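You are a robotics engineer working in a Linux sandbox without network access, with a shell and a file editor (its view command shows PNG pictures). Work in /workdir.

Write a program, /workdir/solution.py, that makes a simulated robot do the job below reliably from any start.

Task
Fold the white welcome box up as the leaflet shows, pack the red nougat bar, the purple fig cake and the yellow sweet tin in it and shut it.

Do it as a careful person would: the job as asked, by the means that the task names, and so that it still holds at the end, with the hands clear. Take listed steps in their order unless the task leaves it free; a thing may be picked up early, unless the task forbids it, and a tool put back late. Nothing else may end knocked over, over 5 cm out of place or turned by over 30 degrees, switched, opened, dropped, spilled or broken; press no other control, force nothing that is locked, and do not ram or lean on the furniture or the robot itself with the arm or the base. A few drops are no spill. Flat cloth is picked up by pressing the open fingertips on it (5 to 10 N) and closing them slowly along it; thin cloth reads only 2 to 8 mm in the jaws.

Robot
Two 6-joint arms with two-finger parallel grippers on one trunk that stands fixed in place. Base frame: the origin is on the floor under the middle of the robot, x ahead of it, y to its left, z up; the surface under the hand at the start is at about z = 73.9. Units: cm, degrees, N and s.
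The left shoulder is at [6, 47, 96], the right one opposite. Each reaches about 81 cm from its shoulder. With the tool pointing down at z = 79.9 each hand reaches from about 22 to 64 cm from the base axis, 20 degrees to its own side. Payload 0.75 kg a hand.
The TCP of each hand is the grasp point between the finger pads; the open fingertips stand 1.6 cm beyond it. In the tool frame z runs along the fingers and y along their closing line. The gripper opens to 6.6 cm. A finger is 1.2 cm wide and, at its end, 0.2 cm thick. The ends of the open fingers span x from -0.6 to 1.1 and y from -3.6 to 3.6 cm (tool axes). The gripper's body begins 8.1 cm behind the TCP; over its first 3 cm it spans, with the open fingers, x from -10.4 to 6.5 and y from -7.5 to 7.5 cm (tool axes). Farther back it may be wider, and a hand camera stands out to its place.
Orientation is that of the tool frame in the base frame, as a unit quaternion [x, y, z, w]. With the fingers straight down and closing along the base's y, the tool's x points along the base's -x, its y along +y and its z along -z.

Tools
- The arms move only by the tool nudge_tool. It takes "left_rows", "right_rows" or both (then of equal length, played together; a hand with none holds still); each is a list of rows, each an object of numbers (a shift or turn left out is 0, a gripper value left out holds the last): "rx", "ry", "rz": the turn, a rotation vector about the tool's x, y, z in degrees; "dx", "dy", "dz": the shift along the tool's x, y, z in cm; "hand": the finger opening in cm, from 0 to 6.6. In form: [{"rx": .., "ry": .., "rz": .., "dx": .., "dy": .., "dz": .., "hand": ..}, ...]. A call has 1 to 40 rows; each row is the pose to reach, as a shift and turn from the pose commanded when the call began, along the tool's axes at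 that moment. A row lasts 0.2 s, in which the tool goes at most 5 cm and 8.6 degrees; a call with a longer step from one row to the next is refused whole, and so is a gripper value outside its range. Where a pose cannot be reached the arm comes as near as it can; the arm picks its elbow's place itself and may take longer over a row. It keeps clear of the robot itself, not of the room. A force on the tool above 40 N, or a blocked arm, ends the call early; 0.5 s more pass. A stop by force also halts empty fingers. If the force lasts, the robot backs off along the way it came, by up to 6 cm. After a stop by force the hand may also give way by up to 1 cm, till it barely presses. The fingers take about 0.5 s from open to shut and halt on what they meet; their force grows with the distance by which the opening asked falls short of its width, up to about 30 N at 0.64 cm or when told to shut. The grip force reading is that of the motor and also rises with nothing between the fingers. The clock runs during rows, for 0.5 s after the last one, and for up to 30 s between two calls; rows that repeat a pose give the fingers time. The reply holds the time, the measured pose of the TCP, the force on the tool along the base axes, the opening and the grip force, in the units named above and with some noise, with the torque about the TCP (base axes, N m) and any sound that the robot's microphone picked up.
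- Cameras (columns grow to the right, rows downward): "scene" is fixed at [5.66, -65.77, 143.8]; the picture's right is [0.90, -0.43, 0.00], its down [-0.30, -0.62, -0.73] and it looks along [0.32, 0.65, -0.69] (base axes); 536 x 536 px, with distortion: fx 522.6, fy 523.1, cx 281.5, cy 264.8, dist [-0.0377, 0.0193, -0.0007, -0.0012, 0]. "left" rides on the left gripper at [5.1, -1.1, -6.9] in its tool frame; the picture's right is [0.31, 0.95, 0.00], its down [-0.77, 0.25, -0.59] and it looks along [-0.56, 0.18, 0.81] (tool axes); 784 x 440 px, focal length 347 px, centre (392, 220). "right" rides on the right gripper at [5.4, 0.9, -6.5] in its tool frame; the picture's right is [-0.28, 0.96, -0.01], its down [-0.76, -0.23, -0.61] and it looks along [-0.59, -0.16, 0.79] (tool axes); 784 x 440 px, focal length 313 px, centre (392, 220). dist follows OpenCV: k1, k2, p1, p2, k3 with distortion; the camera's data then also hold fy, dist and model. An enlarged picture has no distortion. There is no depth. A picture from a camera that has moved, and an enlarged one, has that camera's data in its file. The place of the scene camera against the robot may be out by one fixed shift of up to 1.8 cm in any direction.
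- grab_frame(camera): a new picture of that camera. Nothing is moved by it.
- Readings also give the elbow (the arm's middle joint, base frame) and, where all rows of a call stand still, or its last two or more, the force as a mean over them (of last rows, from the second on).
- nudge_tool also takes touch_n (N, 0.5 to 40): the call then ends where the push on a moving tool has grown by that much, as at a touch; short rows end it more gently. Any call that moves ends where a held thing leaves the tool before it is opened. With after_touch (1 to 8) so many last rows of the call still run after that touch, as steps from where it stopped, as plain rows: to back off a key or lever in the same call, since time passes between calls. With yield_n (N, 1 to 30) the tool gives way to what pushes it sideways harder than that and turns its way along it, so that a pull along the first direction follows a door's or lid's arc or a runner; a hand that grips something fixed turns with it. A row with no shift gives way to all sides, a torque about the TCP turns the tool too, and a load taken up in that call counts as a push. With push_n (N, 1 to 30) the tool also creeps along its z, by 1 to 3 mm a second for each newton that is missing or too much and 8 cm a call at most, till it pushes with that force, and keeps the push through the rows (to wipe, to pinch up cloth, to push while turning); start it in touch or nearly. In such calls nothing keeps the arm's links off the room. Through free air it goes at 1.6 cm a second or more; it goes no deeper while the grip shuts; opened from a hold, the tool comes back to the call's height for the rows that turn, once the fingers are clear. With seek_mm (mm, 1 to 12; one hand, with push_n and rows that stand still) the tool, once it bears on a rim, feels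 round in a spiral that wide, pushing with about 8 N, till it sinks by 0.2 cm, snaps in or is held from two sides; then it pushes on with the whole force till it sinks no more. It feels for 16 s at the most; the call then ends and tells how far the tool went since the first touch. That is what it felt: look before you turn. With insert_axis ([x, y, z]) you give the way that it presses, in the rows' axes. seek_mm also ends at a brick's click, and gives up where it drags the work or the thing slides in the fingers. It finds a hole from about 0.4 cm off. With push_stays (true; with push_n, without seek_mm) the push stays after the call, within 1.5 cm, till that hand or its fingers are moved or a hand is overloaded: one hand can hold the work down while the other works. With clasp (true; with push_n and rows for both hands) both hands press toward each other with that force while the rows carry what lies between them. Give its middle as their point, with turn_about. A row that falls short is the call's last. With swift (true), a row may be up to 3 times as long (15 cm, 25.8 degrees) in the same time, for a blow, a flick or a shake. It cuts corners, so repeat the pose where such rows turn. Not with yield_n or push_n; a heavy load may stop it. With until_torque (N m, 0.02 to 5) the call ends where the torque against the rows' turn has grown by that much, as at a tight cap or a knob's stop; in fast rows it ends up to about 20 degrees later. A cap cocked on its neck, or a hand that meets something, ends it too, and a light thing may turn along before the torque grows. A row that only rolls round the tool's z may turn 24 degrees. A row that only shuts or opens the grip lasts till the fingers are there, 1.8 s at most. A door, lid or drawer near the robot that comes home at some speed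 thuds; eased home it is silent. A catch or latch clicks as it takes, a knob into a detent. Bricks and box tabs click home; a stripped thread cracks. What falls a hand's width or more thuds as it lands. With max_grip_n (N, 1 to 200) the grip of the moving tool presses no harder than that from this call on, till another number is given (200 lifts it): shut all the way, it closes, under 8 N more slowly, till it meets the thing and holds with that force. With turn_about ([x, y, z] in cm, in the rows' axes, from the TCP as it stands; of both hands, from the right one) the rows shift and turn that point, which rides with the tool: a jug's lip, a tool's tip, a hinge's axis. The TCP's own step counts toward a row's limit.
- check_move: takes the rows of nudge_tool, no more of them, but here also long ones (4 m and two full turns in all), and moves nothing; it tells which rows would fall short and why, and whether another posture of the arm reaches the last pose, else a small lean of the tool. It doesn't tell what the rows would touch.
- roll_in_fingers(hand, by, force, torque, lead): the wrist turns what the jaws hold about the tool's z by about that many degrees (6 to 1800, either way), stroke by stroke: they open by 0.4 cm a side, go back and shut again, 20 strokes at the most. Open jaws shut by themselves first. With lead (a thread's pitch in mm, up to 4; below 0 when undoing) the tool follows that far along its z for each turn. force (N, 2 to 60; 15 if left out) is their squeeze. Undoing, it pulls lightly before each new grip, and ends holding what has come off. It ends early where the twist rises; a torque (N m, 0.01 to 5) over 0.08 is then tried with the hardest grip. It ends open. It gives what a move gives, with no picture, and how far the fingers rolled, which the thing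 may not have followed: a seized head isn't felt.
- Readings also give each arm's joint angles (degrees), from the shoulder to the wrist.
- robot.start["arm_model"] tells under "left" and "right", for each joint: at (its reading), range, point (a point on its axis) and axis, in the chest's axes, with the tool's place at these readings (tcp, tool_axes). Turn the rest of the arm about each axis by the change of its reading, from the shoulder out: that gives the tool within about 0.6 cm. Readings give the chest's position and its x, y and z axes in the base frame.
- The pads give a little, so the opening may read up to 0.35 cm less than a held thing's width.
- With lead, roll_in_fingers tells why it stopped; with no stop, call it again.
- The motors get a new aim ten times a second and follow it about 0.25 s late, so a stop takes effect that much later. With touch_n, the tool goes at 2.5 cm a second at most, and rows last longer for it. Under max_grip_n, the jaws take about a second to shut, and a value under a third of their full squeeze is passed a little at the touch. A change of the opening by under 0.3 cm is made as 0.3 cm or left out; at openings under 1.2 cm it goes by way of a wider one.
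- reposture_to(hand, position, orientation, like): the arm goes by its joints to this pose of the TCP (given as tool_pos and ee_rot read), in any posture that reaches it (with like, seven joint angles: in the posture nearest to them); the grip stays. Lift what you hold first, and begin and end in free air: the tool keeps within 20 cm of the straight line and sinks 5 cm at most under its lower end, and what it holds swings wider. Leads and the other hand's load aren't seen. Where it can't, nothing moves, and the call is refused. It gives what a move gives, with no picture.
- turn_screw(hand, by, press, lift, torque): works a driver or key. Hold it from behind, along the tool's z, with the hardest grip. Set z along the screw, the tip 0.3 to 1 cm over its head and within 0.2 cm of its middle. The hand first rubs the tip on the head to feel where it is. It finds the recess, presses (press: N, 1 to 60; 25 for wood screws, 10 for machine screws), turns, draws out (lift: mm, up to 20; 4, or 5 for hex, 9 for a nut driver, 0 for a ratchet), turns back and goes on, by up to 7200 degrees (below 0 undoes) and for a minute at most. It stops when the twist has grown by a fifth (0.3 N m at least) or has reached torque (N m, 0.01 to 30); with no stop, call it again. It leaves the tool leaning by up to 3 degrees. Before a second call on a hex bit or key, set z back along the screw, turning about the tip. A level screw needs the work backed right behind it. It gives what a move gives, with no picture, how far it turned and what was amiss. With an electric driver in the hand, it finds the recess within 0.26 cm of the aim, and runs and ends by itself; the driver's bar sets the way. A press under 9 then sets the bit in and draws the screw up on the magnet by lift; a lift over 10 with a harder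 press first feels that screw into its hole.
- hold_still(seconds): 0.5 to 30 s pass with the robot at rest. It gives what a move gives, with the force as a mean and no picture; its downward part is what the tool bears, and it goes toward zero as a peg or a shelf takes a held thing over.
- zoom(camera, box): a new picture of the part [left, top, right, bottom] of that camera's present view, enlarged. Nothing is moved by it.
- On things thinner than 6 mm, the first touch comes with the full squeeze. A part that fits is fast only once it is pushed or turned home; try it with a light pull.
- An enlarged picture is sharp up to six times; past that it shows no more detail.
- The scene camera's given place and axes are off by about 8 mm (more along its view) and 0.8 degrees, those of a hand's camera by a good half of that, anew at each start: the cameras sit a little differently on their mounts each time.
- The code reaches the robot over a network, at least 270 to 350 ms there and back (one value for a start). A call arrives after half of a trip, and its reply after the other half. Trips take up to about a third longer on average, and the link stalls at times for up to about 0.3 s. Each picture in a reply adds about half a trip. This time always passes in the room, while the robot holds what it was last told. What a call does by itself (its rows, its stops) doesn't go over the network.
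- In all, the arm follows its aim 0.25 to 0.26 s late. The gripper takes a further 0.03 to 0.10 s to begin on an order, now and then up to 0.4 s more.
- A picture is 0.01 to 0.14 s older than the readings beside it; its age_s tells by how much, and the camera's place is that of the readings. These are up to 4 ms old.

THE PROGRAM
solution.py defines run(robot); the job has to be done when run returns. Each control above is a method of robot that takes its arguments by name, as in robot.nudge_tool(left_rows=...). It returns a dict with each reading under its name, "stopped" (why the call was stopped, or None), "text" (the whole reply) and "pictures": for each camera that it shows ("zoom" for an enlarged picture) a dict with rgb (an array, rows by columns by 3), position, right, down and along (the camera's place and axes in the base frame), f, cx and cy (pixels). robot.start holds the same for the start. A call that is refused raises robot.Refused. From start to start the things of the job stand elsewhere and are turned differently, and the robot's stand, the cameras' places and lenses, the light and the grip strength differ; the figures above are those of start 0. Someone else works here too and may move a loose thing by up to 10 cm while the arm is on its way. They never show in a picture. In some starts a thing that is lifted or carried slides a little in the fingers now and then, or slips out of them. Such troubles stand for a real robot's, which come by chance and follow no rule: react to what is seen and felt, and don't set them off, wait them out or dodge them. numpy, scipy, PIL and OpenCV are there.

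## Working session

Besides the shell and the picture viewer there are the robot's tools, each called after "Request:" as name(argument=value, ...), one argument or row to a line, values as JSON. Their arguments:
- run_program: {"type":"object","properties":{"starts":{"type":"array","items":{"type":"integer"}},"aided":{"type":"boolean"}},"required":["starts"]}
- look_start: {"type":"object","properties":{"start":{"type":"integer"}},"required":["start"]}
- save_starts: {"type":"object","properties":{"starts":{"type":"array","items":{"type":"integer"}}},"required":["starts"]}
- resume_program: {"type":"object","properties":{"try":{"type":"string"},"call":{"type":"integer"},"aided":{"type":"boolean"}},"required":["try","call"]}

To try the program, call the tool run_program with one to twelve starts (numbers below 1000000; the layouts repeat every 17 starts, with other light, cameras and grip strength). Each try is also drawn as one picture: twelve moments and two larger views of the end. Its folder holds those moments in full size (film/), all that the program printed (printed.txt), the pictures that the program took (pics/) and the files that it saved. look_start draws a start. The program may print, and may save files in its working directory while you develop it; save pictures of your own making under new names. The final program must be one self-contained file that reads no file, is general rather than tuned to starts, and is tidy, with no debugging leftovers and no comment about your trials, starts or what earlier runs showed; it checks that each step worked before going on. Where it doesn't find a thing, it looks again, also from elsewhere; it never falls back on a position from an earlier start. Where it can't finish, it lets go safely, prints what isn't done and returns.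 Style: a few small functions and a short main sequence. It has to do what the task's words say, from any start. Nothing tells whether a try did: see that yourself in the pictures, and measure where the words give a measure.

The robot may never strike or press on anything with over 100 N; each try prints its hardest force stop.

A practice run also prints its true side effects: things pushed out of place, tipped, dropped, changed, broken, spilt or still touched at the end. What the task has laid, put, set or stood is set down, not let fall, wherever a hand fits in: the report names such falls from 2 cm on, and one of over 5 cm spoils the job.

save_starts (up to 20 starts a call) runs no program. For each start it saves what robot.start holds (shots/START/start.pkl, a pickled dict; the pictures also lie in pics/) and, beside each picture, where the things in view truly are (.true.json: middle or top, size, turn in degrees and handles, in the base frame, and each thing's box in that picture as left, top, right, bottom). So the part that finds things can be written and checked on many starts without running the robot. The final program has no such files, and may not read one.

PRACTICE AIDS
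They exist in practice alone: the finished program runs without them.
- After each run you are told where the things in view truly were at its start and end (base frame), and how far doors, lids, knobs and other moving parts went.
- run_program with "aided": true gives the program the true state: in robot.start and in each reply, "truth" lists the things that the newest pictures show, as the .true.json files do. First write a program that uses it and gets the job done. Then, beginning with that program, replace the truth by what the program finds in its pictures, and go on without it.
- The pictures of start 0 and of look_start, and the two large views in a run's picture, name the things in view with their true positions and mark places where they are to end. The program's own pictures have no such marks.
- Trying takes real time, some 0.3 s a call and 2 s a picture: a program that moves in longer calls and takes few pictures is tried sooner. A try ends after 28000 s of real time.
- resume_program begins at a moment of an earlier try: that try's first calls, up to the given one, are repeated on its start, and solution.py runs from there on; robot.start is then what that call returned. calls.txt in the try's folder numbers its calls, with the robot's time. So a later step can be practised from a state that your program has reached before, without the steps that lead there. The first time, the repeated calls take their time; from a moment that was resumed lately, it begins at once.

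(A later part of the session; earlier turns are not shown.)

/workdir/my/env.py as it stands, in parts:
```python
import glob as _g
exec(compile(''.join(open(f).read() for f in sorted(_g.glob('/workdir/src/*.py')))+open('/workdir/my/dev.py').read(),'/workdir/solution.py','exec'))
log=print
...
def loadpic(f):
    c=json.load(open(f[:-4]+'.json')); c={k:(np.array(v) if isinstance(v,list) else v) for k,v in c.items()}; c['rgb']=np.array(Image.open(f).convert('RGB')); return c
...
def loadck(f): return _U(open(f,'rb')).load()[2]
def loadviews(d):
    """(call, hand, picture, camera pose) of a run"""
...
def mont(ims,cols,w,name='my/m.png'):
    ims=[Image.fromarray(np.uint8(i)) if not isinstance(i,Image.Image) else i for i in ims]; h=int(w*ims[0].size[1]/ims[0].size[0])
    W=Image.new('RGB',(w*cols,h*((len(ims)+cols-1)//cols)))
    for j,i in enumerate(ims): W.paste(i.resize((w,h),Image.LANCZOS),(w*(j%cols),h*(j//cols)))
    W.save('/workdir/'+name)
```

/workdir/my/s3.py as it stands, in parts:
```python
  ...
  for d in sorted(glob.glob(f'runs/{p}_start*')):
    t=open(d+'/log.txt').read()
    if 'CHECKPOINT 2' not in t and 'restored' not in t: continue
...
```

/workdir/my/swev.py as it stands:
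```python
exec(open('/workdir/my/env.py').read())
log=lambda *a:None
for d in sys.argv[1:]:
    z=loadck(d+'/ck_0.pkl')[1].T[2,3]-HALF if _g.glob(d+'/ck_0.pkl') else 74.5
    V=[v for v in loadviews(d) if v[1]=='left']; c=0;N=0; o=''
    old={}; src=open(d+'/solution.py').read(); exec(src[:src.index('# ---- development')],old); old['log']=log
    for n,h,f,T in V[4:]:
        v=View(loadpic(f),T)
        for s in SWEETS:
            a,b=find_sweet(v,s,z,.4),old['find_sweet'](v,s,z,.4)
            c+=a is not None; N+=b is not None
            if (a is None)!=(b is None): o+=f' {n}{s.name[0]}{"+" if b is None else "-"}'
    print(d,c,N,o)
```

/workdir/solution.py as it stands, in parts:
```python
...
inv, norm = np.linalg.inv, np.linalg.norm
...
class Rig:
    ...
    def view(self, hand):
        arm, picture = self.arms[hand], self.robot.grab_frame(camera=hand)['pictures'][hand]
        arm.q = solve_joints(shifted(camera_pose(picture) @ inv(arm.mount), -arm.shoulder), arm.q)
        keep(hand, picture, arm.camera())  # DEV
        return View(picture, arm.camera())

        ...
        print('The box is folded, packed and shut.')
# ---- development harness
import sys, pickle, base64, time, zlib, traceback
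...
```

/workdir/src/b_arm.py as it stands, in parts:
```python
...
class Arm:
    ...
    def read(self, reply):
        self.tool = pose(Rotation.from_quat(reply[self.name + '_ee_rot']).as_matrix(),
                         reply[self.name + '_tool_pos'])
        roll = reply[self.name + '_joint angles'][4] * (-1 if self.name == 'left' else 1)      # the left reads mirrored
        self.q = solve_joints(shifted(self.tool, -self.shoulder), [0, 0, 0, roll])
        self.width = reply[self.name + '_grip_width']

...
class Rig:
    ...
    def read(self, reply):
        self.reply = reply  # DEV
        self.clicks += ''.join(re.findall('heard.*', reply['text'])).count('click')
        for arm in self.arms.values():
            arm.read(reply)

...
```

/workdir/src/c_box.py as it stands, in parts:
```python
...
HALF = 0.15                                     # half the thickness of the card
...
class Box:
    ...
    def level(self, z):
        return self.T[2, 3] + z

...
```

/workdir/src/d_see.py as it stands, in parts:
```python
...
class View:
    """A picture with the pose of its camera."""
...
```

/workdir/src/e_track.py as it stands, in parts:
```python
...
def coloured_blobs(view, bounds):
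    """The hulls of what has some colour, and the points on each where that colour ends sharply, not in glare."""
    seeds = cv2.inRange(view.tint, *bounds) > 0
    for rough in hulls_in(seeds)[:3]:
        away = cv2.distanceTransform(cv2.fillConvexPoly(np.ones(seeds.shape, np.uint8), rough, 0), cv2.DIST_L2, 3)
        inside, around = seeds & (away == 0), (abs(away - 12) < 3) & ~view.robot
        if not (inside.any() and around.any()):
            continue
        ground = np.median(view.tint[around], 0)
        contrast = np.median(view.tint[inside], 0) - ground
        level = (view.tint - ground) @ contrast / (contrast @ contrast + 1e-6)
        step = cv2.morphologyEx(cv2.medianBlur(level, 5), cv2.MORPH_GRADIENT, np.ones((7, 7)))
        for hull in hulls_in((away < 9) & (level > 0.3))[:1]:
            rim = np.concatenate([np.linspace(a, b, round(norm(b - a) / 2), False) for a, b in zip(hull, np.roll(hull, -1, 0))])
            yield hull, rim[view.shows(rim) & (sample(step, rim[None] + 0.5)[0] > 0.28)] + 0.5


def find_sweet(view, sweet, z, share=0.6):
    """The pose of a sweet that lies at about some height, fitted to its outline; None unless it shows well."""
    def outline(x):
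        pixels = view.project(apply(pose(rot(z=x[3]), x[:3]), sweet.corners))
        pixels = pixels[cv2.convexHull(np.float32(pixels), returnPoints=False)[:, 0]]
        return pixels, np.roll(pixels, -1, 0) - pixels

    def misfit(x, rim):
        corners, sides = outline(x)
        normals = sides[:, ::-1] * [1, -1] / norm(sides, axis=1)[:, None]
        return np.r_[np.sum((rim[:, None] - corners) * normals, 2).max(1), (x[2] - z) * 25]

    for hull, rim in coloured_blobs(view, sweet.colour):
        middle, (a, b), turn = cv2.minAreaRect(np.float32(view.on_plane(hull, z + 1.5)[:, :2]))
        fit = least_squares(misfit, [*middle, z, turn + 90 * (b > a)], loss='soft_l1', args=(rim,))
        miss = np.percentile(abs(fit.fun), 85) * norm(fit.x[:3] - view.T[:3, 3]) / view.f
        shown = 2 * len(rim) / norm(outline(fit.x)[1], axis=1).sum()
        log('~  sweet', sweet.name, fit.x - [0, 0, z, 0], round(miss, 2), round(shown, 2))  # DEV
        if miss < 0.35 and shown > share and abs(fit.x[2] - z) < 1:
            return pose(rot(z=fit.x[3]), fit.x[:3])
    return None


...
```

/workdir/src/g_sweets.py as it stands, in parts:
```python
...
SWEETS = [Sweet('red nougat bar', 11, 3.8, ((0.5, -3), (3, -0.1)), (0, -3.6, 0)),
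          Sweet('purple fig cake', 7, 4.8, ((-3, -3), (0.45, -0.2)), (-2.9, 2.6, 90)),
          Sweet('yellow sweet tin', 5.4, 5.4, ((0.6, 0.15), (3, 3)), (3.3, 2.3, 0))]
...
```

```bash
cd /workdir && cat > my/t1.py <<'E'
exec(open('/workdir/my/env.py').read())
ims=[]
for d,c in (('108',666),('110',633),('130',579)):
    d='runs/075_start'+d
    box=loadck(d+'/ck_5.pkl')[1]; z=box.level(-HALF)
    V={v[0]:v for v in loadviews(d)}
    n,h,f,T=V[c]; p=loadpic(f); v=View(p,T)
    print(d); find_sweet(v,SWEETS[1],z)
    im=p['rgb'].copy()
    for hull,rim in coloured_blobs(v,SWEETS[1].colour):
        cv2.polylines(im,[hull],True,(0,255,0),1)
        for r in rim: cv2.circle(im,tuple(int(a) for a in r),1,(255,255,0))
    ims.append(im[60:340,150:650])
mont(ims,2,750)
E
python3 my/t1.py
```

```text
runs/075_start108
~  sweet purple fig cake [34.37  2.26  1.56 91.1 ] 0.06 0.65
runs/075_start110
~  sweet purple fig cake [33.49  2.37  2.09 89.96] 0.03 0.6
runs/075_start130
~  sweet purple fig cake [33.91  2.25  0.84 91.03] 0.03 0.54
```

View /workdir/my/m.png

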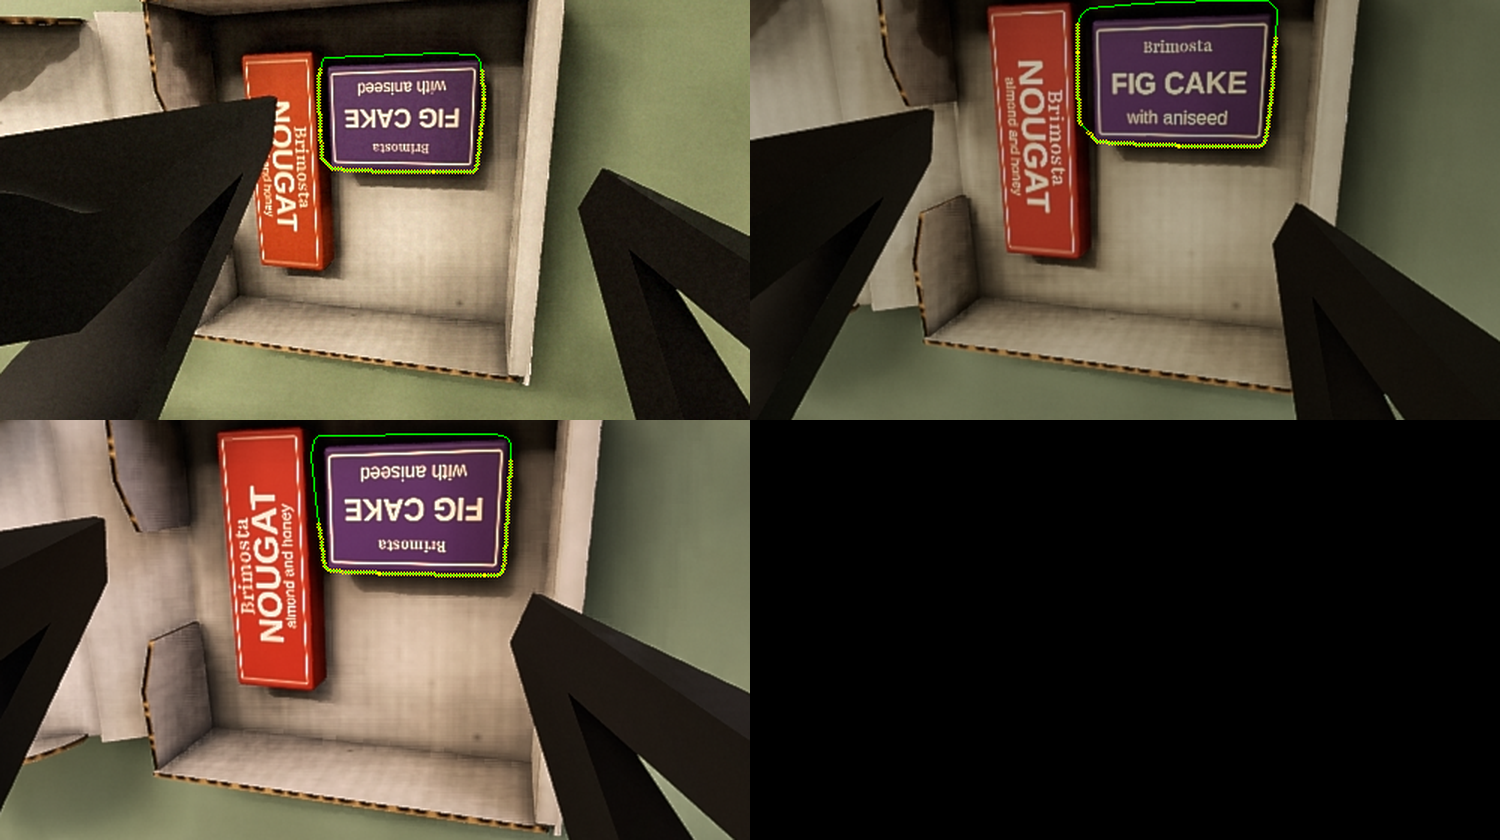

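```bash
cd /workdir && cat src/d_see.py; sed -n '1,/def coloured_blobs/p' src/e_track.py
```

```text
# ---------------------------------------------------------------- seeing

def camera_pose(picture):
    U, _, V = np.linalg.svd(np.c_[picture['right'], picture['down'], picture['along']])
    return pose(U @ V, picture['position'])


def sample(image, pixels):
    return cv2.remap(image, np.float32(pixels - 0.5), None, cv2.INTER_LINEAR, borderMode=cv2.BORDER_REPLICATE)


class View:
    """A picture with the pose of its camera."""

    def __init__(self, picture, T):
        self.T, self.f, self.centre = T, picture['f'], np.array([picture['cx'], picture['cy']])
        self.rgb = cv2.GaussianBlur(np.float32(picture['rgb']), (0, 0), 0.7)
        self.size = np.array(self.rgb.shape[1::-1])
        r, g, b = np.moveaxis(np.log(self.rgb + 25), 2, 0)
        self.green = g - (r + b) / 2
        self.tint = np.dstack([r - b, self.green])
        self.white = (r + b) / 2 - np.clip(self.green, -0.15, 0.3)
        black = np.uint8((self.rgb.max(2) < 60) & (abs(self.green + 0.03) < 0.12))
        self.robot = cv2.dilate(cv2.morphologyEx(black, cv2.MORPH_OPEN, np.ones((15, 15))), np.ones((7, 7))) > 0

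    def project(self, points, T=None):
        d = apply(inv(self.T if T is None else T), points)
        return self.centre + self.f * d[..., :2] / np.maximum(d[..., 2:], 1e-3)

    def on_plane(self, pixels, z):
        rays = np.c_[(pixels - self.centre) / self.f, np.ones(len(pixels))] @ self.T[:3, :3].T
        return self.T[:3, 3] + rays * ((z - self.T[2, 3]) / np.minimum(rays[:, 2:], -0.05))

    def shows(self, pixels):
        """Whether pixels lie in the picture and off the robot's own black parts."""
        inside = (abs(pixels - self.size / 2) < self.size / 2 - 3).all(-1)
        u, v = np.moveaxis(np.where(inside[..., None], pixels, 0).astype(int), -1, 0)
        return inside & ~self.robot[v, u]

    def edge_pixels(self, frames, which, T=None):
        """Where edge points lie in the picture, and their outward normals there."""
        at, along, out = (self.project(edge_points(frames, which, 0.05 * d), T)
                          for d in (0, EDGE_TANGENT[which], EDGE_NORMAL[which]))
        normal = (along - at)[:, ::-1] * [1, -1]
        normal /= norm(normal, axis=1)[:, None] + 1e-9
        return at, normal * np.sign(np.sum(normal * (out - at), 1))[:, None]

    def find_edges(self, pixels, normals, reach):
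        """How far along each normal the white ends, and how clearly."""
        s = np.arange(-1.5 * reach - 1.5, 1.5 * reach + 1.6, 0.5)
        profile = sample(self.white, pixels[:, None] + normals[:, None] * s[:, None])
        drop, s = (profile[:, :-4] - profile[:, 4:]) / 2, s[3:-3]
        before, here, after = drop[:, :-2], drop[:, 1:-1], drop[:, 2:]
        peak = (here > before) & (here >= after)
        best = np.arange(len(pixels)), (np.minimum(here, 0.12) * peak * np.exp(-0.5 * (s / reach) ** 2)).argmax(1)
        fine = np.clip((before - after)[best] / ((before - 2 * here + after)[best] - 1e-9), -1, 1) / 4
        return s[best[1]] + fine, np.clip((here[best] - 0.025) / 0.04, 0, 1) * peak[best]

    def edge_maps(self, blur):
        """For 16 directions, how near each pixel is to an edge where the white ends in that direction."""
        smooth = cv2.GaussianBlur(self.white, (0, 0), 0.8)
        gx, gy = cv2.Sobel(smooth, -1, 1, 0) / 8, cv2.Sobel(smooth, -1, 0, 1) / 8
        slope = np.hypot(gx, gy) + 1e-6
        strength = np.clip((slope - 0.015) / 0.04, 0, 1) * ~self.robot
        maps = [np.float32(strength * (gx * cos(a) + gy * sin(a) < -0.9 * slope)) for a in np.arange(16) * 22.5]
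        return np.array([cv2.GaussianBlur(cv2.dilate(m, np.ones((2 * blur - 1,) * 2)), (0, 0), blur) for m in maps])

    def edge_match(self, maps, pixels, normals):
        shown = self.shows(pixels)
        u, v = np.moveaxis(np.where(shown[..., None], pixels, 0).astype(int), -1, 0)
        return maps[np.round(atan2(normals[..., 1], normals[..., 0]) / 22.5).astype(int) % 16, v, u] * shown, shown

    def silhouette(self, frames, without=()):
        """Where the box, bar some panels, covers the picture at a quarter of its size."""
        mask = np.zeros(self.size[::-1] // 4, np.uint8)
        for i, panel in enumerate(PANELS.values()):
            if i not in without:
                corners = self.project(apply(frames[i], [(*corner, 0) for corner in panel[3]]))
                cv2.fillPoly(mask, [np.int32(np.clip(2 * corners - 4, -1e5, 1e5))], 1, shift=3)
        return mask

    def card_map(self, silhouette):
        """1 where the picture has the colour found in a silhouette, -1 where it has another."""
        r, g, b = np.log(cv2.split(cv2.resize(self.rgb + 5, None, None, 0.25, 0.25, cv2.INTER_AREA)))
        tint, free = np.dstack([(r - b) / 3, g - (r + b) / 2]), ~self.robot[2::4, 2::4]
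        on, around = free & (silhouette > 0), free & (cv2.dilate(silhouette, np.ones((41, 41))) > silhouette)
        if not (on.any() and around.any()):
            return 0 * r
        unlike = norm(tint - np.median(tint[on], 0), axis=2)
        return np.clip(2.4 - 4 * unlike / max(np.percentile(unlike[around], 75), 0.1), -1, 1) * free


def fit_edges(views, model, x, spread, reaches=(12, 9, 7, 5, 4, 3, 2, 1.5, 1.5)):
    """Fit model(x) = (panel frames, camera poses) to the cut edges in the views, x being 0 +- spread beforehand.

    Returns x, its information matrix and the share of the edges in sight that fit."""
    prior = np.diag(1 / np.asarray(spread, float) ** 2)
    for reach in reaches:
        frames, cameras = model(x)
        nudged = [model(x + 0.01 * d) for d in np.eye(len(x))]
        J, found = [np.zeros((0, len(x)))], [np.zeros((2, 0))]
        for i, view in enumerate(views):
            which = edges_in_sight(frames, cameras[i][:3, 3])
            which = which[view.shows(view.project(edge_points(frames, which), cameras[i]))]
            if len(which):
                at, normal = view.edge_pixels(frames, which, cameras[i])
                J.append(np.transpose([np.sum((view.project(edge_points(F, which), C[i]) - at) * normal, 1) / 0.01
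                                       for F, C in nudged]))
                found.append(view.find_edges(at, normal, reach))
        J, (miss, clear) = np.vstack(J), np.hstack(found)
        step = np.zeros(len(x))
        for _ in range(5):
            weight = clear / (1 + ((miss - J @ step) * 2.5 / reach) ** 2) ** 2 / (reach / 2) ** 2
            information = J.T @ (J * weight[:, None])
            step = np.linalg.solve(information + prior, J.T @ (weight * miss) - prior @ x)
        x = x + step
    return x, information, np.sum((clear > 0.5) & (abs(miss - J @ step) < 1.3)) / max(len(miss), 200)


def find_blank(view, z):
    """Rough pose of the flat blank: its shape is matched to what is white, with green table around it."""
    grid = np.stack([*np.mgrid[-30:110:0.5, -85:75:0.5], np.full((280, 320), z)], -1)
    pixels = view.project(grid)
    known = view.shows(pixels) & (grid[..., 0] > 17) & (norm(grid[..., :2] - view.T[:2, 3], axis=2) < 60)
    lit = known & (sample(view.rgb.max(2), pixels) > 80)
    green = np.uint8(np.clip(500 * sample(view.green, pixels) + 100, 0, 255))
    split = cv2.threshold(green[lit], 0, 255, cv2.THRESH_OTSU)[0]
    card = np.float32(lit * np.where(green > split, -1, 1))
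    best = (-np.inf,)
    for turn in range(-180, 180, 3):
        shape = np.zeros((161, 161), np.float32)
        for panel in PANELS.values():
            corners = (np.array(panel[3]) @ rot(z=turn)[:2, :2].T)[:, ::-1] * 2 + 80
            cv2.fillPoly(shape, [np.int32(np.round(corners * 8))], 1, shift=3)
        shape = 3 * shape - 2 * cv2.dilate(shape, np.ones((11, 11)))
        _, score, _, (j, i) = cv2.minMaxLoc(cv2.matchTemplate(card, shape, cv2.TM_CCORR))
        best = max(best, (score, turn, i + 80, j + 80))
    return pose(rot(z=best[1]), grid[best[2:]])


def camera_over_blank(view, box):
    """The camera's pose in the flat blank's frame, its information matrix and the share of edge that fits."""
    flat, guess = panel_frames({}), inv(box) @ view.T
    which = edges_in_sight(flat, guess[:3, 3])[::2]
    at, normals = view.edge_pixels(flat, which, guess)
    near = (abs(at - view.size / 2) < view.size / 2 + 40).all(1)
    turns = np.mgrid[-6:6:17j, -6:6:17j, -6:6:7j].reshape(3, -1).T
    rays = apply(inv(guess), EDGE_POINT[which[near]]) @ Rotation.from_rotvec(np.radians(turns)).as_matrix()
    score = view.edge_match(view.edge_maps(3), view.centre + view.f * rays[..., :2] / rays[..., 2:], normals[near])[0]
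    x, information, share = fit_edges([view], lambda x: (flat, [guess @ twist(x)]),
                                      np.r_[turns[score.sum(1).argmax()], 0, 0, 0], [8, 8, 8, 4, 4, 4])
    return guess @ twist(x), information, share


def find_fingertips(view, brightest, arm):
    """The middle of the open fingertips in the tool frame, from what stays dark in all of a hand's views."""
    corners, found = np.array([[0.55, side * (OPEN / 2 + 0.05), 0] for side in (-1, 1)]), []
    for corner in corners + TIP:
        at, across = view.project([corner, corner + [0, 1, 0]], arm.mount)
        low = np.maximum(at.astype(int) - 70, 0)
        patch = brightest[low[1]:low[1] + 140, low[0]:low[0] + 140]
        dark = np.uint8(patch < np.mean(np.percentile(patch, [3, 80])))
        _, labels, stats, _ = cv2.connectedComponentsWithStats(cv2.morphologyEx(dark, cv2.MORPH_OPEN, np.ones((9, 9))))
        body = cv2.dilate(np.uint8(labels == 1 + stats[1:, 4].argmax()), np.ones((13, 13)))
        pixels, outward = np.argwhere(body & dark)[:, ::-1] + low + 0.5, unit(across - at)[::-1] * [1, -1]
        found.append(pixels[pixels @ outward > max(pixels @ outward) - 1.5].mean(0) + 0.7 * outward)
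    fit = least_squares(lambda tip: (view.project(corners + tip, arm.mount) - found).ravel(), TIP)
    log('tip', arm.name, fit.x - TIP, fit.fun)  # DEV
    return fit.x if abs(fit.fun).max() < 3 and norm(fit.x - TIP) < 3 else None


def family(names):
    """Indices of some panels and of all that hang on them."""
    names = set(names)
    for name, panel in PANELS.items():
        if panel[0] in names:
            names.add(name)
    return [NAMES.index(name) for name in names]


def search_place(box, views, loose, shift, turn, blur):
    """The pose near the believed one at which the panels that are not loose match the views best."""
    frames = box.T @ panel_frames(box.folds)
    shifts = np.c_[np.mgrid[-shift:shift:31j, -shift:shift:31j].reshape(2, -1).T, np.zeros(31 * 31)]
    turns = [box.T @ pose(rot(z=a)) @ inv(box.T) for a in np.linspace(-turn, turn, 25)]
    score = np.zeros((len(turns), len(shifts)))
    for view in views:
        which, maps = edges_in_sight(frames, view.T[:3, 3])[::2], view.edge_maps(blur)
        which = which[~np.isin(EDGE_PANEL[which], family(loose))]
        points, normals = edge_points(frames, which), view.edge_pixels(frames, which)[1]
        for i, T in enumerate(turns):
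            score[i] += view.edge_match(maps, view.project(apply(T, points) + shifts[:, None]), normals)[0].sum(1)
    i, j = np.unravel_index(score.argmax(), score.shape)
    return shifted(turns[i] @ box.T, shifts[j])


def choose_folds(box, views, groups, loose):
    """From each group of sets of crease angles, take the one at which the box matches the views best."""
    known = box.T @ panel_frames(box.folds)
    maps = [(view, view.edge_maps(3), view.card_map(view.silhouette(known, family(loose)))) for view in views]
    maps = [(view, np.maximum(edges, 0.7 * np.roll(edges, 8, 0)), card) for view, edges, card in maps]

    def score(folds):
        frames, total = box.T @ panel_frames({**box.folds, **folds}), 0
        for view, edges, card in maps:
            match, shown = view.edge_match(edges, *view.edge_pixels(frames, edges_in_sight(frames, view.T[:3, 3])))
            total += match.sum() - 0.25 * shown.sum() + 0.3 * np.sum(card * view.silhouette(frames))
        return total

    for choices in groups:
        box.folds.update(max(choices, key=score))


def fit_box(box, views, loose):
    """Fit the box's pose and creases closely; returns the share of its edges that fits."""
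    start, folds, n = box.T, np.array(list(box.folds.values())), len(box.folds)

    def state(x):
        return start @ pose(rot(z=x[2]), [x[0], x[1], 0]), dict(zip(box.folds, folds + x[3:3 + n]))

    def model(x):
        T, angles = state(x)
        return T @ panel_frames(angles), [view.T @ twist(e) for view, e in zip(views, x[3 + n:].reshape(-1, 6))]

    spread = [1, 1, 3] + [10 if name in loose else 0.5 if box.folds[name] > 2 else 0.03 for name in box.folds]
    spread += [0.15, 0.15, 0.15, 0.1, 0.1, 0.1] * len(views)
    x, _, share = fit_edges(views, model, np.zeros(len(spread)), spread, (7, 5, 4, 3, 2, 1.5, 1.5))
    box.T, box.folds = state(x)
    return share


def angles(name, low, high):
    return [{name: a} for a in np.arange(low, high + 1, 3)]


def track(box, views, groups):
    """Bring the box up to date; each group lists the states that some of its creases may be in.  True if it fits."""
    before, loose = (box.T, dict(box.folds)), [name for choices in groups for name in choices[0]]
    for far in (False, True):
        if far:
            box.T = search_place(box, views, loose, 16, 40, 7)
        box.T = search_place(box, views, loose, 3.5, 12, 3)
        choose_folds(box, views, groups, loose)
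        share = fit_box(box, views, loose)
        seen(box, share, loose)  # DEV
        if share > 0.36:
            return True
        box.T, box.folds = before[0], dict(before[1])
    return False


def hulls_in(mask):
    """The convex hulls of the larger blobs in a mask, largest first."""
    mask = cv2.morphologyEx(cv2.medianBlur(np.uint8(mask), 3), cv2.MORPH_CLOSE, np.ones((7, 7)))
    hulls = [cv2.convexHull(c)[:, 0] for c in cv2.findContours(mask, cv2.RETR_EXTERNAL, cv2.CHAIN_APPROX_SIMPLE)[0]]
    return sorted((h for h in hulls if cv2.contourArea(h) > 300), key=cv2.contourArea, reverse=True)


def coloured_blobs(view, bounds):
```

```bash
cd /workdir && python3 - <<'E'
import re
p='src/e_track.py'; s=open(p).read()
old=s[s.index("        ground = np.median(view.tint[around], 0)"):s.index("        step = cv2.morphologyEx(cv2.medianBlur(level")]
new='''        colour, ground = np.median(view.tint[inside], 0), np.median(view.tint[around], 0)
        level, from_black = ((view.tint - zero) @ (colour - zero) / (norm(colour - zero) ** 2 + 1e-6) for zero in (ground, 0))
        level = np.float32(np.where(view.rgb.max(2) < 60, np.minimum(level, 1.5 * from_black), level))
'''
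open(p,'w').write(s.replace(old,new))
E
cat > my/swb.py <<'E'
"""in-box views: how the sweets are found, old (run's code) against new"""
import sys
exec(open('/workdir/my/env.py').read())
for d in sys.argv[1:]:
    if not _g.glob(d+'/ck_5.pkl'): continue
    box=loadck(d+'/ck_5.pkl')[1]; z=box.level(-HALF)
    c5=int([l for l in open(d+'/log.txt') if 'CHECKPOINT 5' in l][0].split('call')[1].split()[0])
    old={}; src=open(d+'/solution.py').read(); exec(src[:src.index('# ---- development')],old)
    out=[]; 
    def mk(tag):
        def lg(*a):
            if not got: got.append(1); out.append(f'{a[2][2]:5.2f}/{a[3]:.2f}/{a[4]:.2f}')
        return lg
    log=mk('n'); old['log']=mk('o')
    k=0
    for n,h,f,T in loadviews(d):
        if n>c5 and h=='left' and T[2,2]<-0.85 and T[2,3]<z+26 and T[1,3]<10:
            v=View(loadpic(f),T); k+=1; out.clear()
            for s in SWEETS[:k]:
                for fn in (old['find_sweet'],find_sweet):
                    got=[]; r=fn(v,s,z); 
                    if not got: out.append('      none     ')
                    out[-1]+='*' if r is None else ' '
                out.append('|')
            print(d[-12:],n,*out)
E
python3 my/swb.py runs/075* runs/074*
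```

```text
075_start104 634  0.00/0.03/0.82   0.00/0.03/0.82  |
075_start104 649 -0.53/0.06/0.76  -0.53/0.06/0.76  |  0.64/0.05/0.68   0.64/0.05/0.68  |
075_start104 664 -0.01/0.33/0.64  -0.01/0.33/0.64  |  0.96/0.05/0.67   0.69/0.04/0.68  |  0.06/0.13/0.99   0.06/0.13/0.99  |
075_start108 650 -0.02/0.04/0.63  -0.02/0.04/0.63  |
075_start108 666 -0.04/0.09/0.54* -0.04/0.09/0.54* |  1.56/0.06/0.65*  1.50/0.05/0.65* |
075_start110 618 -0.05/0.04/0.76  -0.05/0.04/0.76  |
075_start110 633 -0.86/0.09/0.79  -0.86/0.09/0.79  |  2.09/0.03/0.60*  1.96/0.03/0.60* |
075_start111 630  0.11/0.03/0.82   0.11/0.03/0.82  |
075_start111 646 -0.47/0.08/0.82  -0.47/0.08/0.82  |  1.27/0.07/0.64*  1.25/0.07/0.63* |
075_start111 675 -0.17/0.06/0.82  -0.17/0.06/0.82  |  1.15/0.11/0.65*  1.15/0.11/0.65* |  0.50/0.19/0.96   0.50/0.19/0.96  |
075_start119 605 -0.03/0.03/0.75  -0.03/0.03/0.75  |
075_start119 621 -0.74/0.10/0.73  -0.74/0.10/0.73  |  0.47/0.02/0.64   0.42/0.02/0.63  |
075_start119 636 -0.54/0.07/0.71  -0.54/0.07/0.71  |  1.06/0.05/0.56*  0.34/0.02/0.59* |  0.16/0.14/0.98   0.16/0.14/0.98  |
075_start120 593  0.01/0.04/0.81   0.01/0.04/0.81  |
075_start120 608 -0.43/0.08/0.83  -0.43/0.08/0.83  |  0.88/0.05/0.65   0.70/0.04/0.66  |
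075_start120 623 -0.44/0.09/0.83  -0.44/0.09/0.83  |  1.00/0.05/0.54*  1.02/0.06/0.65* | -0.03/0.11/0.90  -0.03/0.11/0.90  |
075_start122 607  0.00/0.04/0.82   0.00/0.04/0.82  |
075_start122 623 -0.58/0.06/0.82  -0.58/0.06/0.82  |  0.84/0.05/0.64   0.60/0.02/0.65  |
075_start122 638 -0.58/0.08/0.82  -0.58/0.08/0.82  |  1.64/0.06/0.57*  1.12/0.06/0.63* |  0.22/0.18/0.86   0.22/0.18/0.86  |
075_start123 652  0.24/0.04/0.66   0.24/0.04/0.66  |
075_start123 668 -0.26/0.14/0.64  -0.26/0.14/0.64  |  0.65/0.04/0.67   0.59/0.03/0.68  |
075_start123 683 -0.16/0.12/0.65  -0.16/0.12/0.65  |  0.71/0.03/0.68   0.64/0.03/0.68  |       none     *       none     * |
075_start123 698  0.01/0.29/0.50*  0.01/0.29/0.50* |  2.11/0.33/0.36*  0.68/0.12/0.69  |  0.08/0.12/1.01   0.08/0.12/1.01  |
075_start130 562 -0.06/0.04/0.76  -0.06/0.04/0.76  |
075_start130 579 -0.61/0.08/0.80  -0.61/0.08/0.80  |  0.84/0.03/0.54*  0.84/0.03/0.54* |
075_start131 603  0.13/0.06/0.81   0.13/0.06/0.81  |
075_start131 617 -0.20/0.07/0.81  -0.20/0.07/0.81  |  1.27/0.06/0.63*  1.27/0.06/0.63* |
075_start131 637  0.05/0.27/0.68   0.05/0.27/0.68  |  1.76/0.06/0.62*  1.73/0.06/0.62* |  0.00/0.10/0.07   0.00/0.10/0.07  |
075_start134 630  0.11/0.04/0.78   0.11/0.04/0.78  |
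075_start134 645 -0.29/0.09/0.79  -0.29/0.09/0.79  |  1.51/0.09/0.56*  1.49/0.08/0.57* |
075_start134 664  0.01/0.26/0.62   0.01/0.26/0.62  |  1.85/0.04/0.63*  1.67/0.03/0.63* |  0.62/0.29/1.04   0.62/0.29/1.04  |
075_start135 560  0.01/0.07/0.80   0.01/0.07/0.80  |
075_start135 576 -0.48/0.07/0.80  -0.48/0.07/0.80  |  0.52/0.03/0.66   0.52/0.03/0.67  |
075_start135 591  0.04/0.17/0.60   0.04/0.17/0.60  |  0.51/0.05/0.63   0.48/0.05/0.67  |  0.84/0.32/0.95   0.84/0.32/0.95  |
074_start103 623 -0.00/0.03/0.81  -0.00/0.03/0.81  |
074_start103 638 -0.27/0.07/0.83  -0.27/0.07/0.83  |  1.00/0.06/0.65   0.94/0.06/0.66  |
074_start103 653  0.01/0.25/0.73   0.01/0.25/0.73  |  1.32/0.09/0.64*  0.98/0.07/0.66  |  0.04/0.11/0.99   0.04/0.11/0.99  |
074_start105 617 -0.00/0.04/0.82  -0.00/0.04/0.82  |
074_start105 633 -0.57/0.07/0.84  -0.57/0.07/0.84  |  0.68/0.02/0.65   0.67/0.03/0.65  |
074_start105 648 -0.33/0.04/0.83  -0.33/0.04/0.83  |  1.14/0.04/0.63*  0.81/0.04/0.64  |  0.25/0.15/1.03   0.25/0.15/1.03  |
074_start107 618  0.20/0.04/0.79   0.20/0.04/0.79  |
074_start107 635 -0.23/0.07/0.77  -0.23/0.07/0.77  |  0.79/0.05/0.68   0.77/0.04/0.67  |
074_start107 651  0.04/0.22/0.60*  0.04/0.22/0.60* |  1.05/0.06/0.67*  0.77/0.03/0.67  |  0.62/0.26/1.02   0.62/0.26/1.02  |
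074_start108 612 -0.15/0.08/0.89  -0.15/0.08/0.89  |
074_start109 593  0.12/0.06/0.81   0.12/0.06/0.81  |
074_start109 610  0.03/0.06/0.80   0.03/0.06/0.80  |       none     *       none     * |
074_start109 626 -0.27/0.09/0.83  -0.27/0.09/0.83  |  0.76/0.04/0.68   0.76/0.04/0.68  |       none     *       none     * |
074_start109 641 -0.21/0.09/0.82  -0.21/0.09/0.82  |  0.70/0.04/0.66   0.70/0.04/0.66  |       none     *       none     * |
074_start109 650 -0.17/0.10/0.80  -0.17/0.10/0.80  |  0.75/0.03/0.68   0.75/0.03/0.68  |       none     *       none     * |
074_start109 667  0.03/0.33/0.65   0.03/0.33/0.65  |  0.86/0.04/0.67   0.85/0.04/0.67  |  0.86/0.31/0.96   0.86/0.31/0.96  |
074_start110 650 -0.57/0.03/0.84  -0.57/0.03/0.84  |
074_start112 664       none     *       none     * |
074_start112 687  0.03/0.03/0.84   0.03/0.03/0.84  |       none     *       none     * |
074_start112 704 -0.44/0.09/0.84  -0.44/0.09/0.84  |  0.64/0.04/0.61   0.59/0.04/0.61  |       none     *       none     * |
074_start112 720  0.01/0.24/0.70   0.01/0.24/0.70  |  0.87/0.05/0.61   0.60/0.05/0.62  |  0.38/0.30/1.02   0.38/0.30/1.02  |
074_start113 572  0.01/0.02/0.81   0.01/0.02/0.81  |
074_start113 583  0.06/0.04/0.82   0.06/0.04/0.82  |       none     *       none     * |
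074_start113 596 -0.20/0.08/0.77  -0.20/0.08/0.77  |  0.80/0.04/0.66   0.69/0.03/0.66  |       none     *       none     * |
074_start113 611  0.13/0.24/0.62   0.13/0.24/0.62  |  1.08/0.03/0.66*  1.04/0.03/0.65* |  1.22/0.30/0.92*  1.22/0.30/0.92* |
074_start115 616  0.04/0.05/0.89   0.04/0.05/0.89  |
074_start115 626  0.10/0.07/0.94   0.10/0.07/0.94  |  0.00/0.03/0.11*  0.00/0.03/0.11* |
074_start115 641 -0.30/0.10/0.85  -0.30/0.10/0.85  |  0.96/0.07/0.59*  0.53/0.04/0.73  |       none     *       none     * |
074_start115 660 -0.44/0.14/0.87  -0.44/0.14/0.87  |  1.78/0.09/0.64*  0.53/0.03/0.70  | -0.00/0.13/0.84  -0.00/0.13/0.84  |
074_start116 632  0.00/0.04/0.79   0.00/0.04/0.79  |
074_start116 649 -0.57/0.14/0.75  -0.57/0.14/0.75  |  1.14/0.07/0.67*  0.87/0.06/0.68  |
074_start116 677 -0.53/0.11/0.77  -0.53/0.11/0.77  |  1.30/0.09/0.62*  1.08/0.04/0.67* |  0.02/0.13/1.01   0.02/0.13/1.01  |
```

```bash
cd /workdir && cat > my/t1.py <<'E'
exec(open('/workdir/my/env.py').read())
np.set_printoptions(linewidth=200)
d='runs/075_start110'
V={v[0]:v for v in loadviews(d)}
n,h,f,T=V[633]; p=loadpic(f); v=View(p,T)
for r in range(54,80,2): print(r,p['rgb'][r,440],v.tint[r,440])
for c in range(358,384,2): print(c,p['rgb'][100,c],v.tint[100,c])
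im=np.clip(255*(p['rgb']/255.)**0.5,0,255)[40:190,290:540]
mont([im],1,1200)
E
python3 my/t1.py
```

```text
54 [9 5 3] [ 0.2  -0.04]
56 [8 4 3] [ 0.19 -0.04]
58 [9 3 2] [ 0.22 -0.06]
60 [10  6  4] [ 0.18 -0.04]
62 [8 5 3] [ 0.15 -0.02]
64 [4 3 2] [ 0.1 -0. ]
66 [4 3 1] [0.08 0.02]
68 [3 2 1] [ 0.06 -0.01]
70 [6 0 4] [ 0.06 -0.19]
72 [48 28 44] [ 0.06 -0.28]
74 [66 43 60] [ 0.08 -0.26]
76 [77 57 57] [ 0.19 -0.09]
78 [162 145 133] [ 0.17 -0.03]
358 [137  51  38] [ 0.86 -0.27]
360 [215 160 154] [ 0.39 -0.14]
362 [135  50  39] [ 0.85 -0.28]
364 [107  30  21] [ 1.06 -0.35]
366 [27  0  0] [ 0.8  -0.36]
368 [11  1  2] [ 0.33 -0.19]
370 [8 2 2] [ 0.22 -0.1 ]
372 [4 0 0] [ 0.16 -0.07]
374 [8 4 3] [ 0.18 -0.05]
376 [12  7  5] [ 0.19 -0.07]
378 [20  6 17] [ 0.09 -0.28]
380 [81 59 67] [ 0.13 -0.14]
382 [145 120 120] [ 0.15 -0.09]
```

View /workdir/my/m.png

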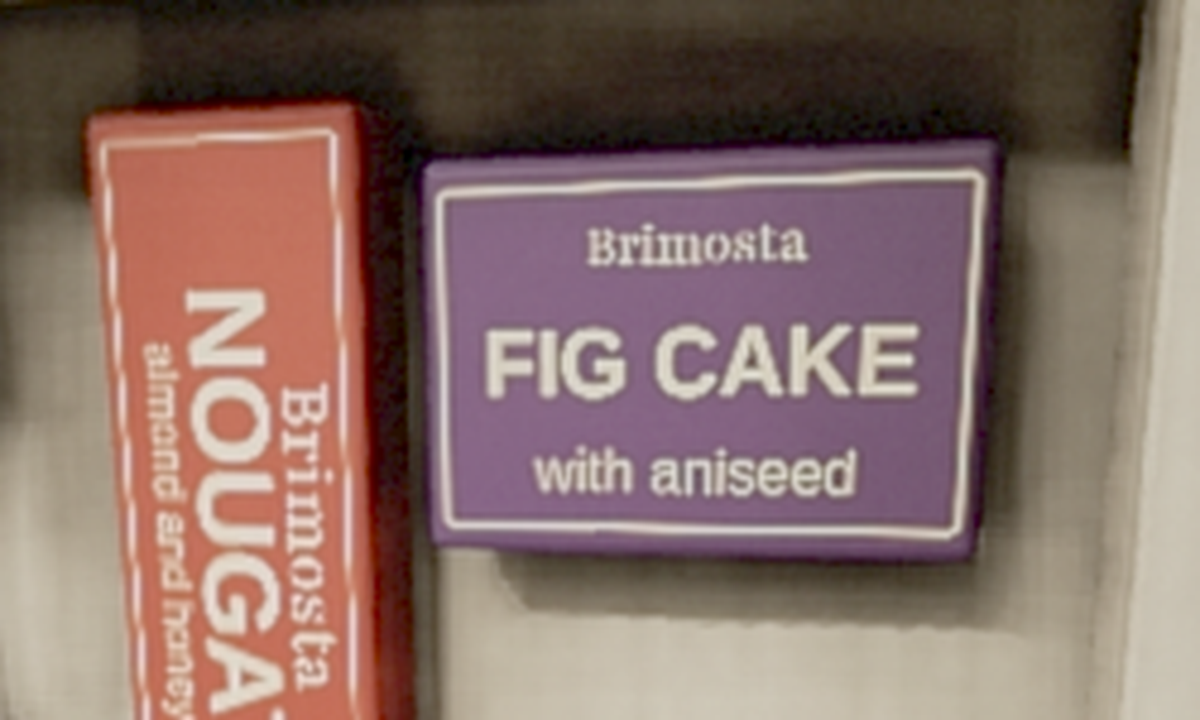

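```bash
cd /workdir && python3 - <<'E'
p='src/e_track.py'; s=open(p).read()
old=s[s.index("        colour, ground = np.median(view.tint[inside], 0)"):s.index("        step = cv2.morphologyEx(cv2.medianBlur(level")]
new='''        ground = np.median(view.tint[around], 0)
        contrast = np.median(view.tint[inside], 0) - ground
        lit = np.minimum(2.5 * brightness / np.median(brightness[inside]), 1)
        level = (view.tint - ground) @ contrast / (contrast @ contrast + 1e-6) * lit
'''
s=s.replace(old,new).replace("    seeds = cv2.inRange(view.tint, *bounds) > 0\n","    seeds, brightness = cv2.inRange(view.tint, *bounds) > 0, view.rgb.max(2)\n")
open(p,'w').write(s)
E
python3 my/swb.py runs/075* runs/074*start10*
```

```text
075_start104 634  0.00/0.03/0.82  -0.30/0.02/0.84  |
075_start104 649 -0.53/0.06/0.76  -1.06/0.13/0.85* |  0.64/0.05/0.68   0.09/0.03/0.69  |
075_start104 664 -0.01/0.33/0.64  -1.17/0.13/0.83* |  0.96/0.05/0.67   0.05/0.04/0.69  |  0.06/0.13/0.99   0.03/0.11/1.00  |
075_start108 650 -0.02/0.04/0.63  -0.21/0.08/0.63  |
075_start108 666 -0.04/0.09/0.54* -0.09/0.09/0.58* |  1.56/0.06/0.65*  0.03/0.03/0.70  |
075_start110 618 -0.05/0.04/0.76  -0.55/0.04/0.81  |
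075_start110 633 -0.86/0.09/0.79  -1.39/0.11/0.80* |  2.09/0.03/0.60*  0.01/0.03/0.52* |
075_start111 630  0.11/0.03/0.82  -0.03/0.04/0.82  |
075_start111 646 -0.47/0.08/0.82  -0.93/0.11/0.78  |  1.27/0.07/0.64*  0.14/0.03/0.69  |
075_start111 675 -0.17/0.06/0.82  -0.89/0.11/0.84  |  1.15/0.11/0.65*  0.15/0.03/0.68  |  0.50/0.19/0.96   0.19/0.13/1.02  |
075_start119 605 -0.03/0.03/0.75  -0.86/0.05/0.81  |
075_start119 621 -0.74/0.10/0.73  -1.25/0.13/0.75* |  0.47/0.02/0.64  -0.00/0.03/0.64  |
075_start119 636 -0.54/0.07/0.71  -1.43/0.13/0.76* |  1.06/0.05/0.56*  0.02/0.02/0.58* |  0.16/0.14/0.98   0.01/0.11/0.98  |
075_start120 593  0.01/0.04/0.81  -0.25/0.06/0.83  |
075_start120 608 -0.43/0.08/0.83  -1.06/0.11/0.85* |  0.88/0.05/0.65   0.17/0.03/0.67  |
075_start120 623 -0.44/0.09/0.83  -1.67/0.11/0.86* |  1.00/0.05/0.54*  0.13/0.03/0.67  | -0.03/0.11/0.90  -0.03/0.11/0.90  |
075_start122 607  0.00/0.04/0.82  -0.26/0.04/0.83  |
075_start122 623 -0.58/0.06/0.82  -1.14/0.09/0.77* |  0.84/0.05/0.64   0.01/0.02/0.66  |
075_start122 638 -0.58/0.08/0.82  -1.25/0.10/0.78* |  1.64/0.06/0.57*  0.06/0.03/0.66  |  0.22/0.18/0.86   0.08/0.13/0.99  |
075_start123 652  0.24/0.04/0.66  -0.15/0.04/0.69  |
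075_start123 668 -0.26/0.14/0.64  -1.12/0.14/0.68* |  0.65/0.04/0.67   0.00/0.03/0.70  |
075_start123 683 -0.16/0.12/0.65  -1.02/0.15/0.69* |  0.71/0.03/0.68   0.02/0.03/0.69  |       none     *       none     * |
075_start123 698  0.01/0.29/0.50* -1.27/0.14/0.70* |  2.11/0.33/0.36*  0.01/0.04/0.49* |  0.08/0.12/1.01   0.01/0.10/1.00  |
075_start130 562 -0.06/0.04/0.76  -0.44/0.04/0.81  |
075_start130 579 -0.61/0.08/0.80  -1.04/0.13/0.80* |  0.84/0.03/0.54*  0.19/0.02/0.67  |
075_start131 603  0.13/0.06/0.81  -0.11/0.06/0.83  |
075_start131 617 -0.20/0.07/0.81  -0.90/0.12/0.85  |  1.27/0.06/0.63*  0.17/0.04/0.64  |
075_start131 637  0.05/0.27/0.68  -1.13/0.09/0.85* |  1.76/0.06/0.62*  0.27/0.03/0.65  |  0.00/0.10/0.07   0.00/0.10/0.09  |
075_start134 630  0.11/0.04/0.78  -0.06/0.05/0.81  |
075_start134 645 -0.29/0.09/0.79  -0.66/0.15/0.76  |  1.51/0.09/0.56*  0.17/0.04/0.64  |
075_start134 664  0.01/0.26/0.62  -0.00/0.33/0.60  |  1.85/0.04/0.63*  0.18/0.05/0.65  |  0.62/0.29/1.04   0.11/0.11/1.01  |
075_start135 560  0.01/0.07/0.80  -0.39/0.06/0.81  |
075_start135 576 -0.48/0.07/0.80  -1.00/0.09/0.83  |  0.52/0.03/0.66   0.17/0.05/0.61  |
075_start135 591  0.04/0.17/0.60   0.01/0.27/0.61  |  0.51/0.05/0.63   0.14/0.04/0.56* |  0.84/0.32/0.95   0.11/0.13/1.02  |
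074_start103 623 -0.00/0.03/0.81  -0.19/0.03/0.82  |
074_start103 638 -0.27/0.07/0.83  -0.79/0.14/0.86  |  1.00/0.06/0.65   0.13/0.03/0.67  |
074_start103 653  0.01/0.25/0.73  -0.99/0.13/0.85  |  1.32/0.09/0.64*  0.12/0.03/0.67  |  0.04/0.11/0.99   0.02/0.10/1.01  |
074_start105 617 -0.00/0.04/0.82  -0.24/0.05/0.83  |
074_start105 633 -0.57/0.07/0.84  -0.90/0.12/0.84  |  0.68/0.02/0.65   0.04/0.03/0.65  |
074_start105 648 -0.33/0.04/0.83  -1.00/0.09/0.85  |  1.14/0.04/0.63*  0.15/0.02/0.66  |  0.25/0.15/1.03   0.07/0.12/1.04  |
074_start107 618  0.20/0.04/0.79  -0.15/0.04/0.80  |
074_start107 635 -0.23/0.07/0.77  -0.80/0.12/0.77  |  0.79/0.05/0.68   0.21/0.03/0.67  |
074_start107 651  0.04/0.22/0.60*  0.01/0.36/0.58* |  1.05/0.06/0.67*  0.16/0.03/0.69  |  0.62/0.26/1.02   0.19/0.11/1.02  |
074_start108 612 -0.15/0.08/0.89  -0.33/0.11/0.89  |
074_start109 593  0.12/0.06/0.81  -0.02/0.05/0.82  |
074_start109 610  0.03/0.06/0.80  -0.05/0.05/0.81  |       none     *       none     * |
074_start109 626 -0.27/0.09/0.83  -0.57/0.10/0.83  |  0.76/0.04/0.68   0.21/0.03/0.68  |       none     *       none     * |
074_start109 641 -0.21/0.09/0.82  -0.66/0.11/0.85  |  0.70/0.04/0.66   0.20/0.03/0.67  |       none     *       none     * |
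074_start109 650 -0.17/0.10/0.80  -0.51/0.10/0.81  |  0.75/0.03/0.68   0.15/0.03/0.68  |       none     *       none     * |
074_start109 667  0.03/0.33/0.65  -0.00/0.30/0.64  |  0.86/0.04/0.67   0.28/0.04/0.67  |  0.86/0.31/0.96   0.13/0.13/1.00  |
```

```bash
cd /workdir && python3 - <<'E'
p='src/e_track.py'; s=open(p).read()
s=s.replace("        lit = np.minimum(2.5 * brightness / np.median(brightness[inside]), 1)\n","")
s=s.replace("    seeds, brightness = cv2.inRange(view.tint, *bounds) > 0, view.rgb.max(2)\n","    seeds, lit = cv2.inRange(view.tint, *bounds) > 0, np.minimum(view.rgb.max(2) / 30, 1)\n")
s=s.replace("abs(fit.x[2] - z) < 1:","abs(fit.x[2] - z) < 1.8:")
open(p,'w').write(s)
E
python3 my/swb.py runs/075* | cut -c1-140; python3 my/swev.py runs/075* runs/074*
```

```text
075_start104 634  0.00/0.03/0.82  -0.06/0.03/0.83  |
075_start104 649 -0.53/0.06/0.76  -0.64/0.08/0.79  |  0.64/0.05/0.68   0.22/0.03/0.69  |
075_start104 664 -0.01/0.33/0.64  -0.04/0.35/0.62* |  0.96/0.05/0.67   0.15/0.03/0.69  |  0.06/0.13/0.99   0.06/0.13/0.99  |
075_start108 650 -0.02/0.04/0.63  -0.02/0.04/0.62  |
075_start108 666 -0.04/0.09/0.54* -0.03/0.10/0.55* |  1.56/0.06/0.65*  0.07/0.04/0.68  |
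075_start110 618 -0.05/0.04/0.76  -0.10/0.03/0.76  |
075_start110 633 -0.86/0.09/0.79  -0.97/0.11/0.77  |  2.09/0.03/0.60*  0.00/0.03/0.53* |
075_start111 630  0.11/0.03/0.82   0.10/0.03/0.82  |
075_start111 646 -0.47/0.08/0.82  -0.60/0.09/0.80  |  1.27/0.07/0.64*  0.32/0.04/0.67  |
075_start111 675 -0.17/0.06/0.82  -0.34/0.08/0.82  |  1.15/0.11/0.65*  0.33/0.04/0.68  |  0.50/0.19/0.96   0.45/0.20/0.97  |
075_start119 605 -0.03/0.03/0.75  -0.18/0.04/0.76  |
075_start119 621 -0.74/0.10/0.73  -0.89/0.10/0.73  |  0.47/0.02/0.64  -0.01/0.02/0.64  |
075_start119 636 -0.54/0.07/0.71  -0.98/0.09/0.73  |  1.06/0.05/0.56*  0.02/0.02/0.58* |  0.16/0.14/0.98   0.13/0.12/0.99  |
075_start120 593  0.01/0.04/0.81   0.01/0.04/0.81  |
075_start120 608 -0.43/0.08/0.83  -0.56/0.09/0.84  |  0.88/0.05/0.65   0.23/0.04/0.67  |
075_start120 623 -0.44/0.09/0.83  -0.57/0.09/0.82  |  1.00/0.05/0.54*  0.34/0.03/0.68  | -0.03/0.11/0.90  -0.03/0.11/0.90  |
075_start122 607  0.00/0.04/0.82  -0.02/0.04/0.82  |
075_start122 623 -0.58/0.06/0.82  -0.61/0.06/0.75  |  0.84/0.05/0.64   0.10/0.03/0.66  |
075_start122 638 -0.58/0.08/0.82  -0.60/0.08/0.77  |  1.64/0.06/0.57*  0.21/0.03/0.62  |  0.22/0.18/0.86   0.19/0.18/0.86  |
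075_start123 652  0.24/0.04/0.66   0.16/0.04/0.67  |
075_start123 668 -0.26/0.14/0.64  -0.47/0.16/0.65  |  0.65/0.04/0.67   0.04/0.04/0.70  |
075_start123 683 -0.16/0.12/0.65  -0.35/0.15/0.65  |  0.71/0.03/0.68   0.15/0.04/0.70  |       none     *       none     * |
075_start123 698  0.01/0.29/0.50*  0.00/0.33/0.49* |  2.11/0.33/0.36*  0.01/0.02/0.49* |  0.08/0.12/1.01   0.09/0.12/1.02  |
075_start130 562 -0.06/0.04/0.76  -0.07/0.04/0.76  |
075_start130 579 -0.61/0.08/0.80  -0.70/0.09/0.80  |  0.84/0.03/0.54*  0.33/0.02/0.66  |
075_start131 603  0.13/0.06/0.81   0.13/0.06/0.81  |
075_start131 617 -0.20/0.07/0.81  -0.32/0.08/0.79  |  1.27/0.06/0.63*  0.32/0.03/0.67  |
075_start131 637  0.05/0.27/0.68   0.04/0.30/0.66  |  1.76/0.06/0.62*  0.43/0.03/0.66  |  0.00/0.10/0.07   0.00/0.10/0.07  |
075_start134 630  0.11/0.04/0.78   0.05/0.03/0.78  |
075_start134 645 -0.29/0.09/0.79  -0.42/0.12/0.76  |  1.51/0.09/0.56*  0.11/0.04/0.66  |
075_start134 664  0.01/0.26/0.62   0.01/0.28/0.59* |  1.85/0.04/0.63*  0.18/0.05/0.66  |  0.62/0.29/1.04   0.62/0.28/1.04  |
075_start135 560  0.01/0.07/0.80  -0.00/0.06/0.80  |
075_start135 576 -0.48/0.07/0.80  -0.54/0.08/0.81  |  0.52/0.03/0.66   0.32/0.04/0.64  |
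075_start135 591  0.04/0.17/0.60   0.02/0.19/0.62  |  0.51/0.05/0.63   0.36/0.04/0.60  |  0.84/0.32/0.95   0.66/0.32/1.01  |
runs/075_start104 56 56  618r+ 664r-
runs/075_start108 64 60  68p+ 82p- 666p+ 672r+ 672p- 678p+ 680r+ 680p+
runs/075_start110 54 50  44p+ 633p+ 637p+ 645p+
runs/075_start111 63 57  73y+ 616y+ 632y+ 646p+ 652p- 660y+ 675p+ 678p+
runs/075_start119 42 41  636p+
runs/075_start120 56 54  623p+ 626y+
runs/075_start122 51 50  638p+
runs/075_start123 67 65  698p+ 701p+
runs/075_start130 35 36  36p- 585r- 593p+
runs/075_start131 54 51  617p+ 637p+ 640p+
runs/075_start134 54 55  30p- 44p- 645p+ 653p- 664p+
runs/075_start135 45 45 
runs/074_start103 58 57  653p+
runs/074_start104 33 32  30p+
runs/074_start105 55 53  648p+ 651p+
runs/074_start107 52 52  135y- 651p+
runs/074_start108 36 37  604p-
runs/074_start109 74 73  670r+
runs/074_start110 40 41  44p-
runs/074_start111 44 43  88y+
runs/074_start112 53 52  723y+
runs/074_start113 45 40  600r+ 611p+ 611y+ 621y+ 623p+
runs/074_start115 49 46  32p+ 48p+ 660p+
runs/074_start116 64 61  649p+ 677p+ 680r+
```

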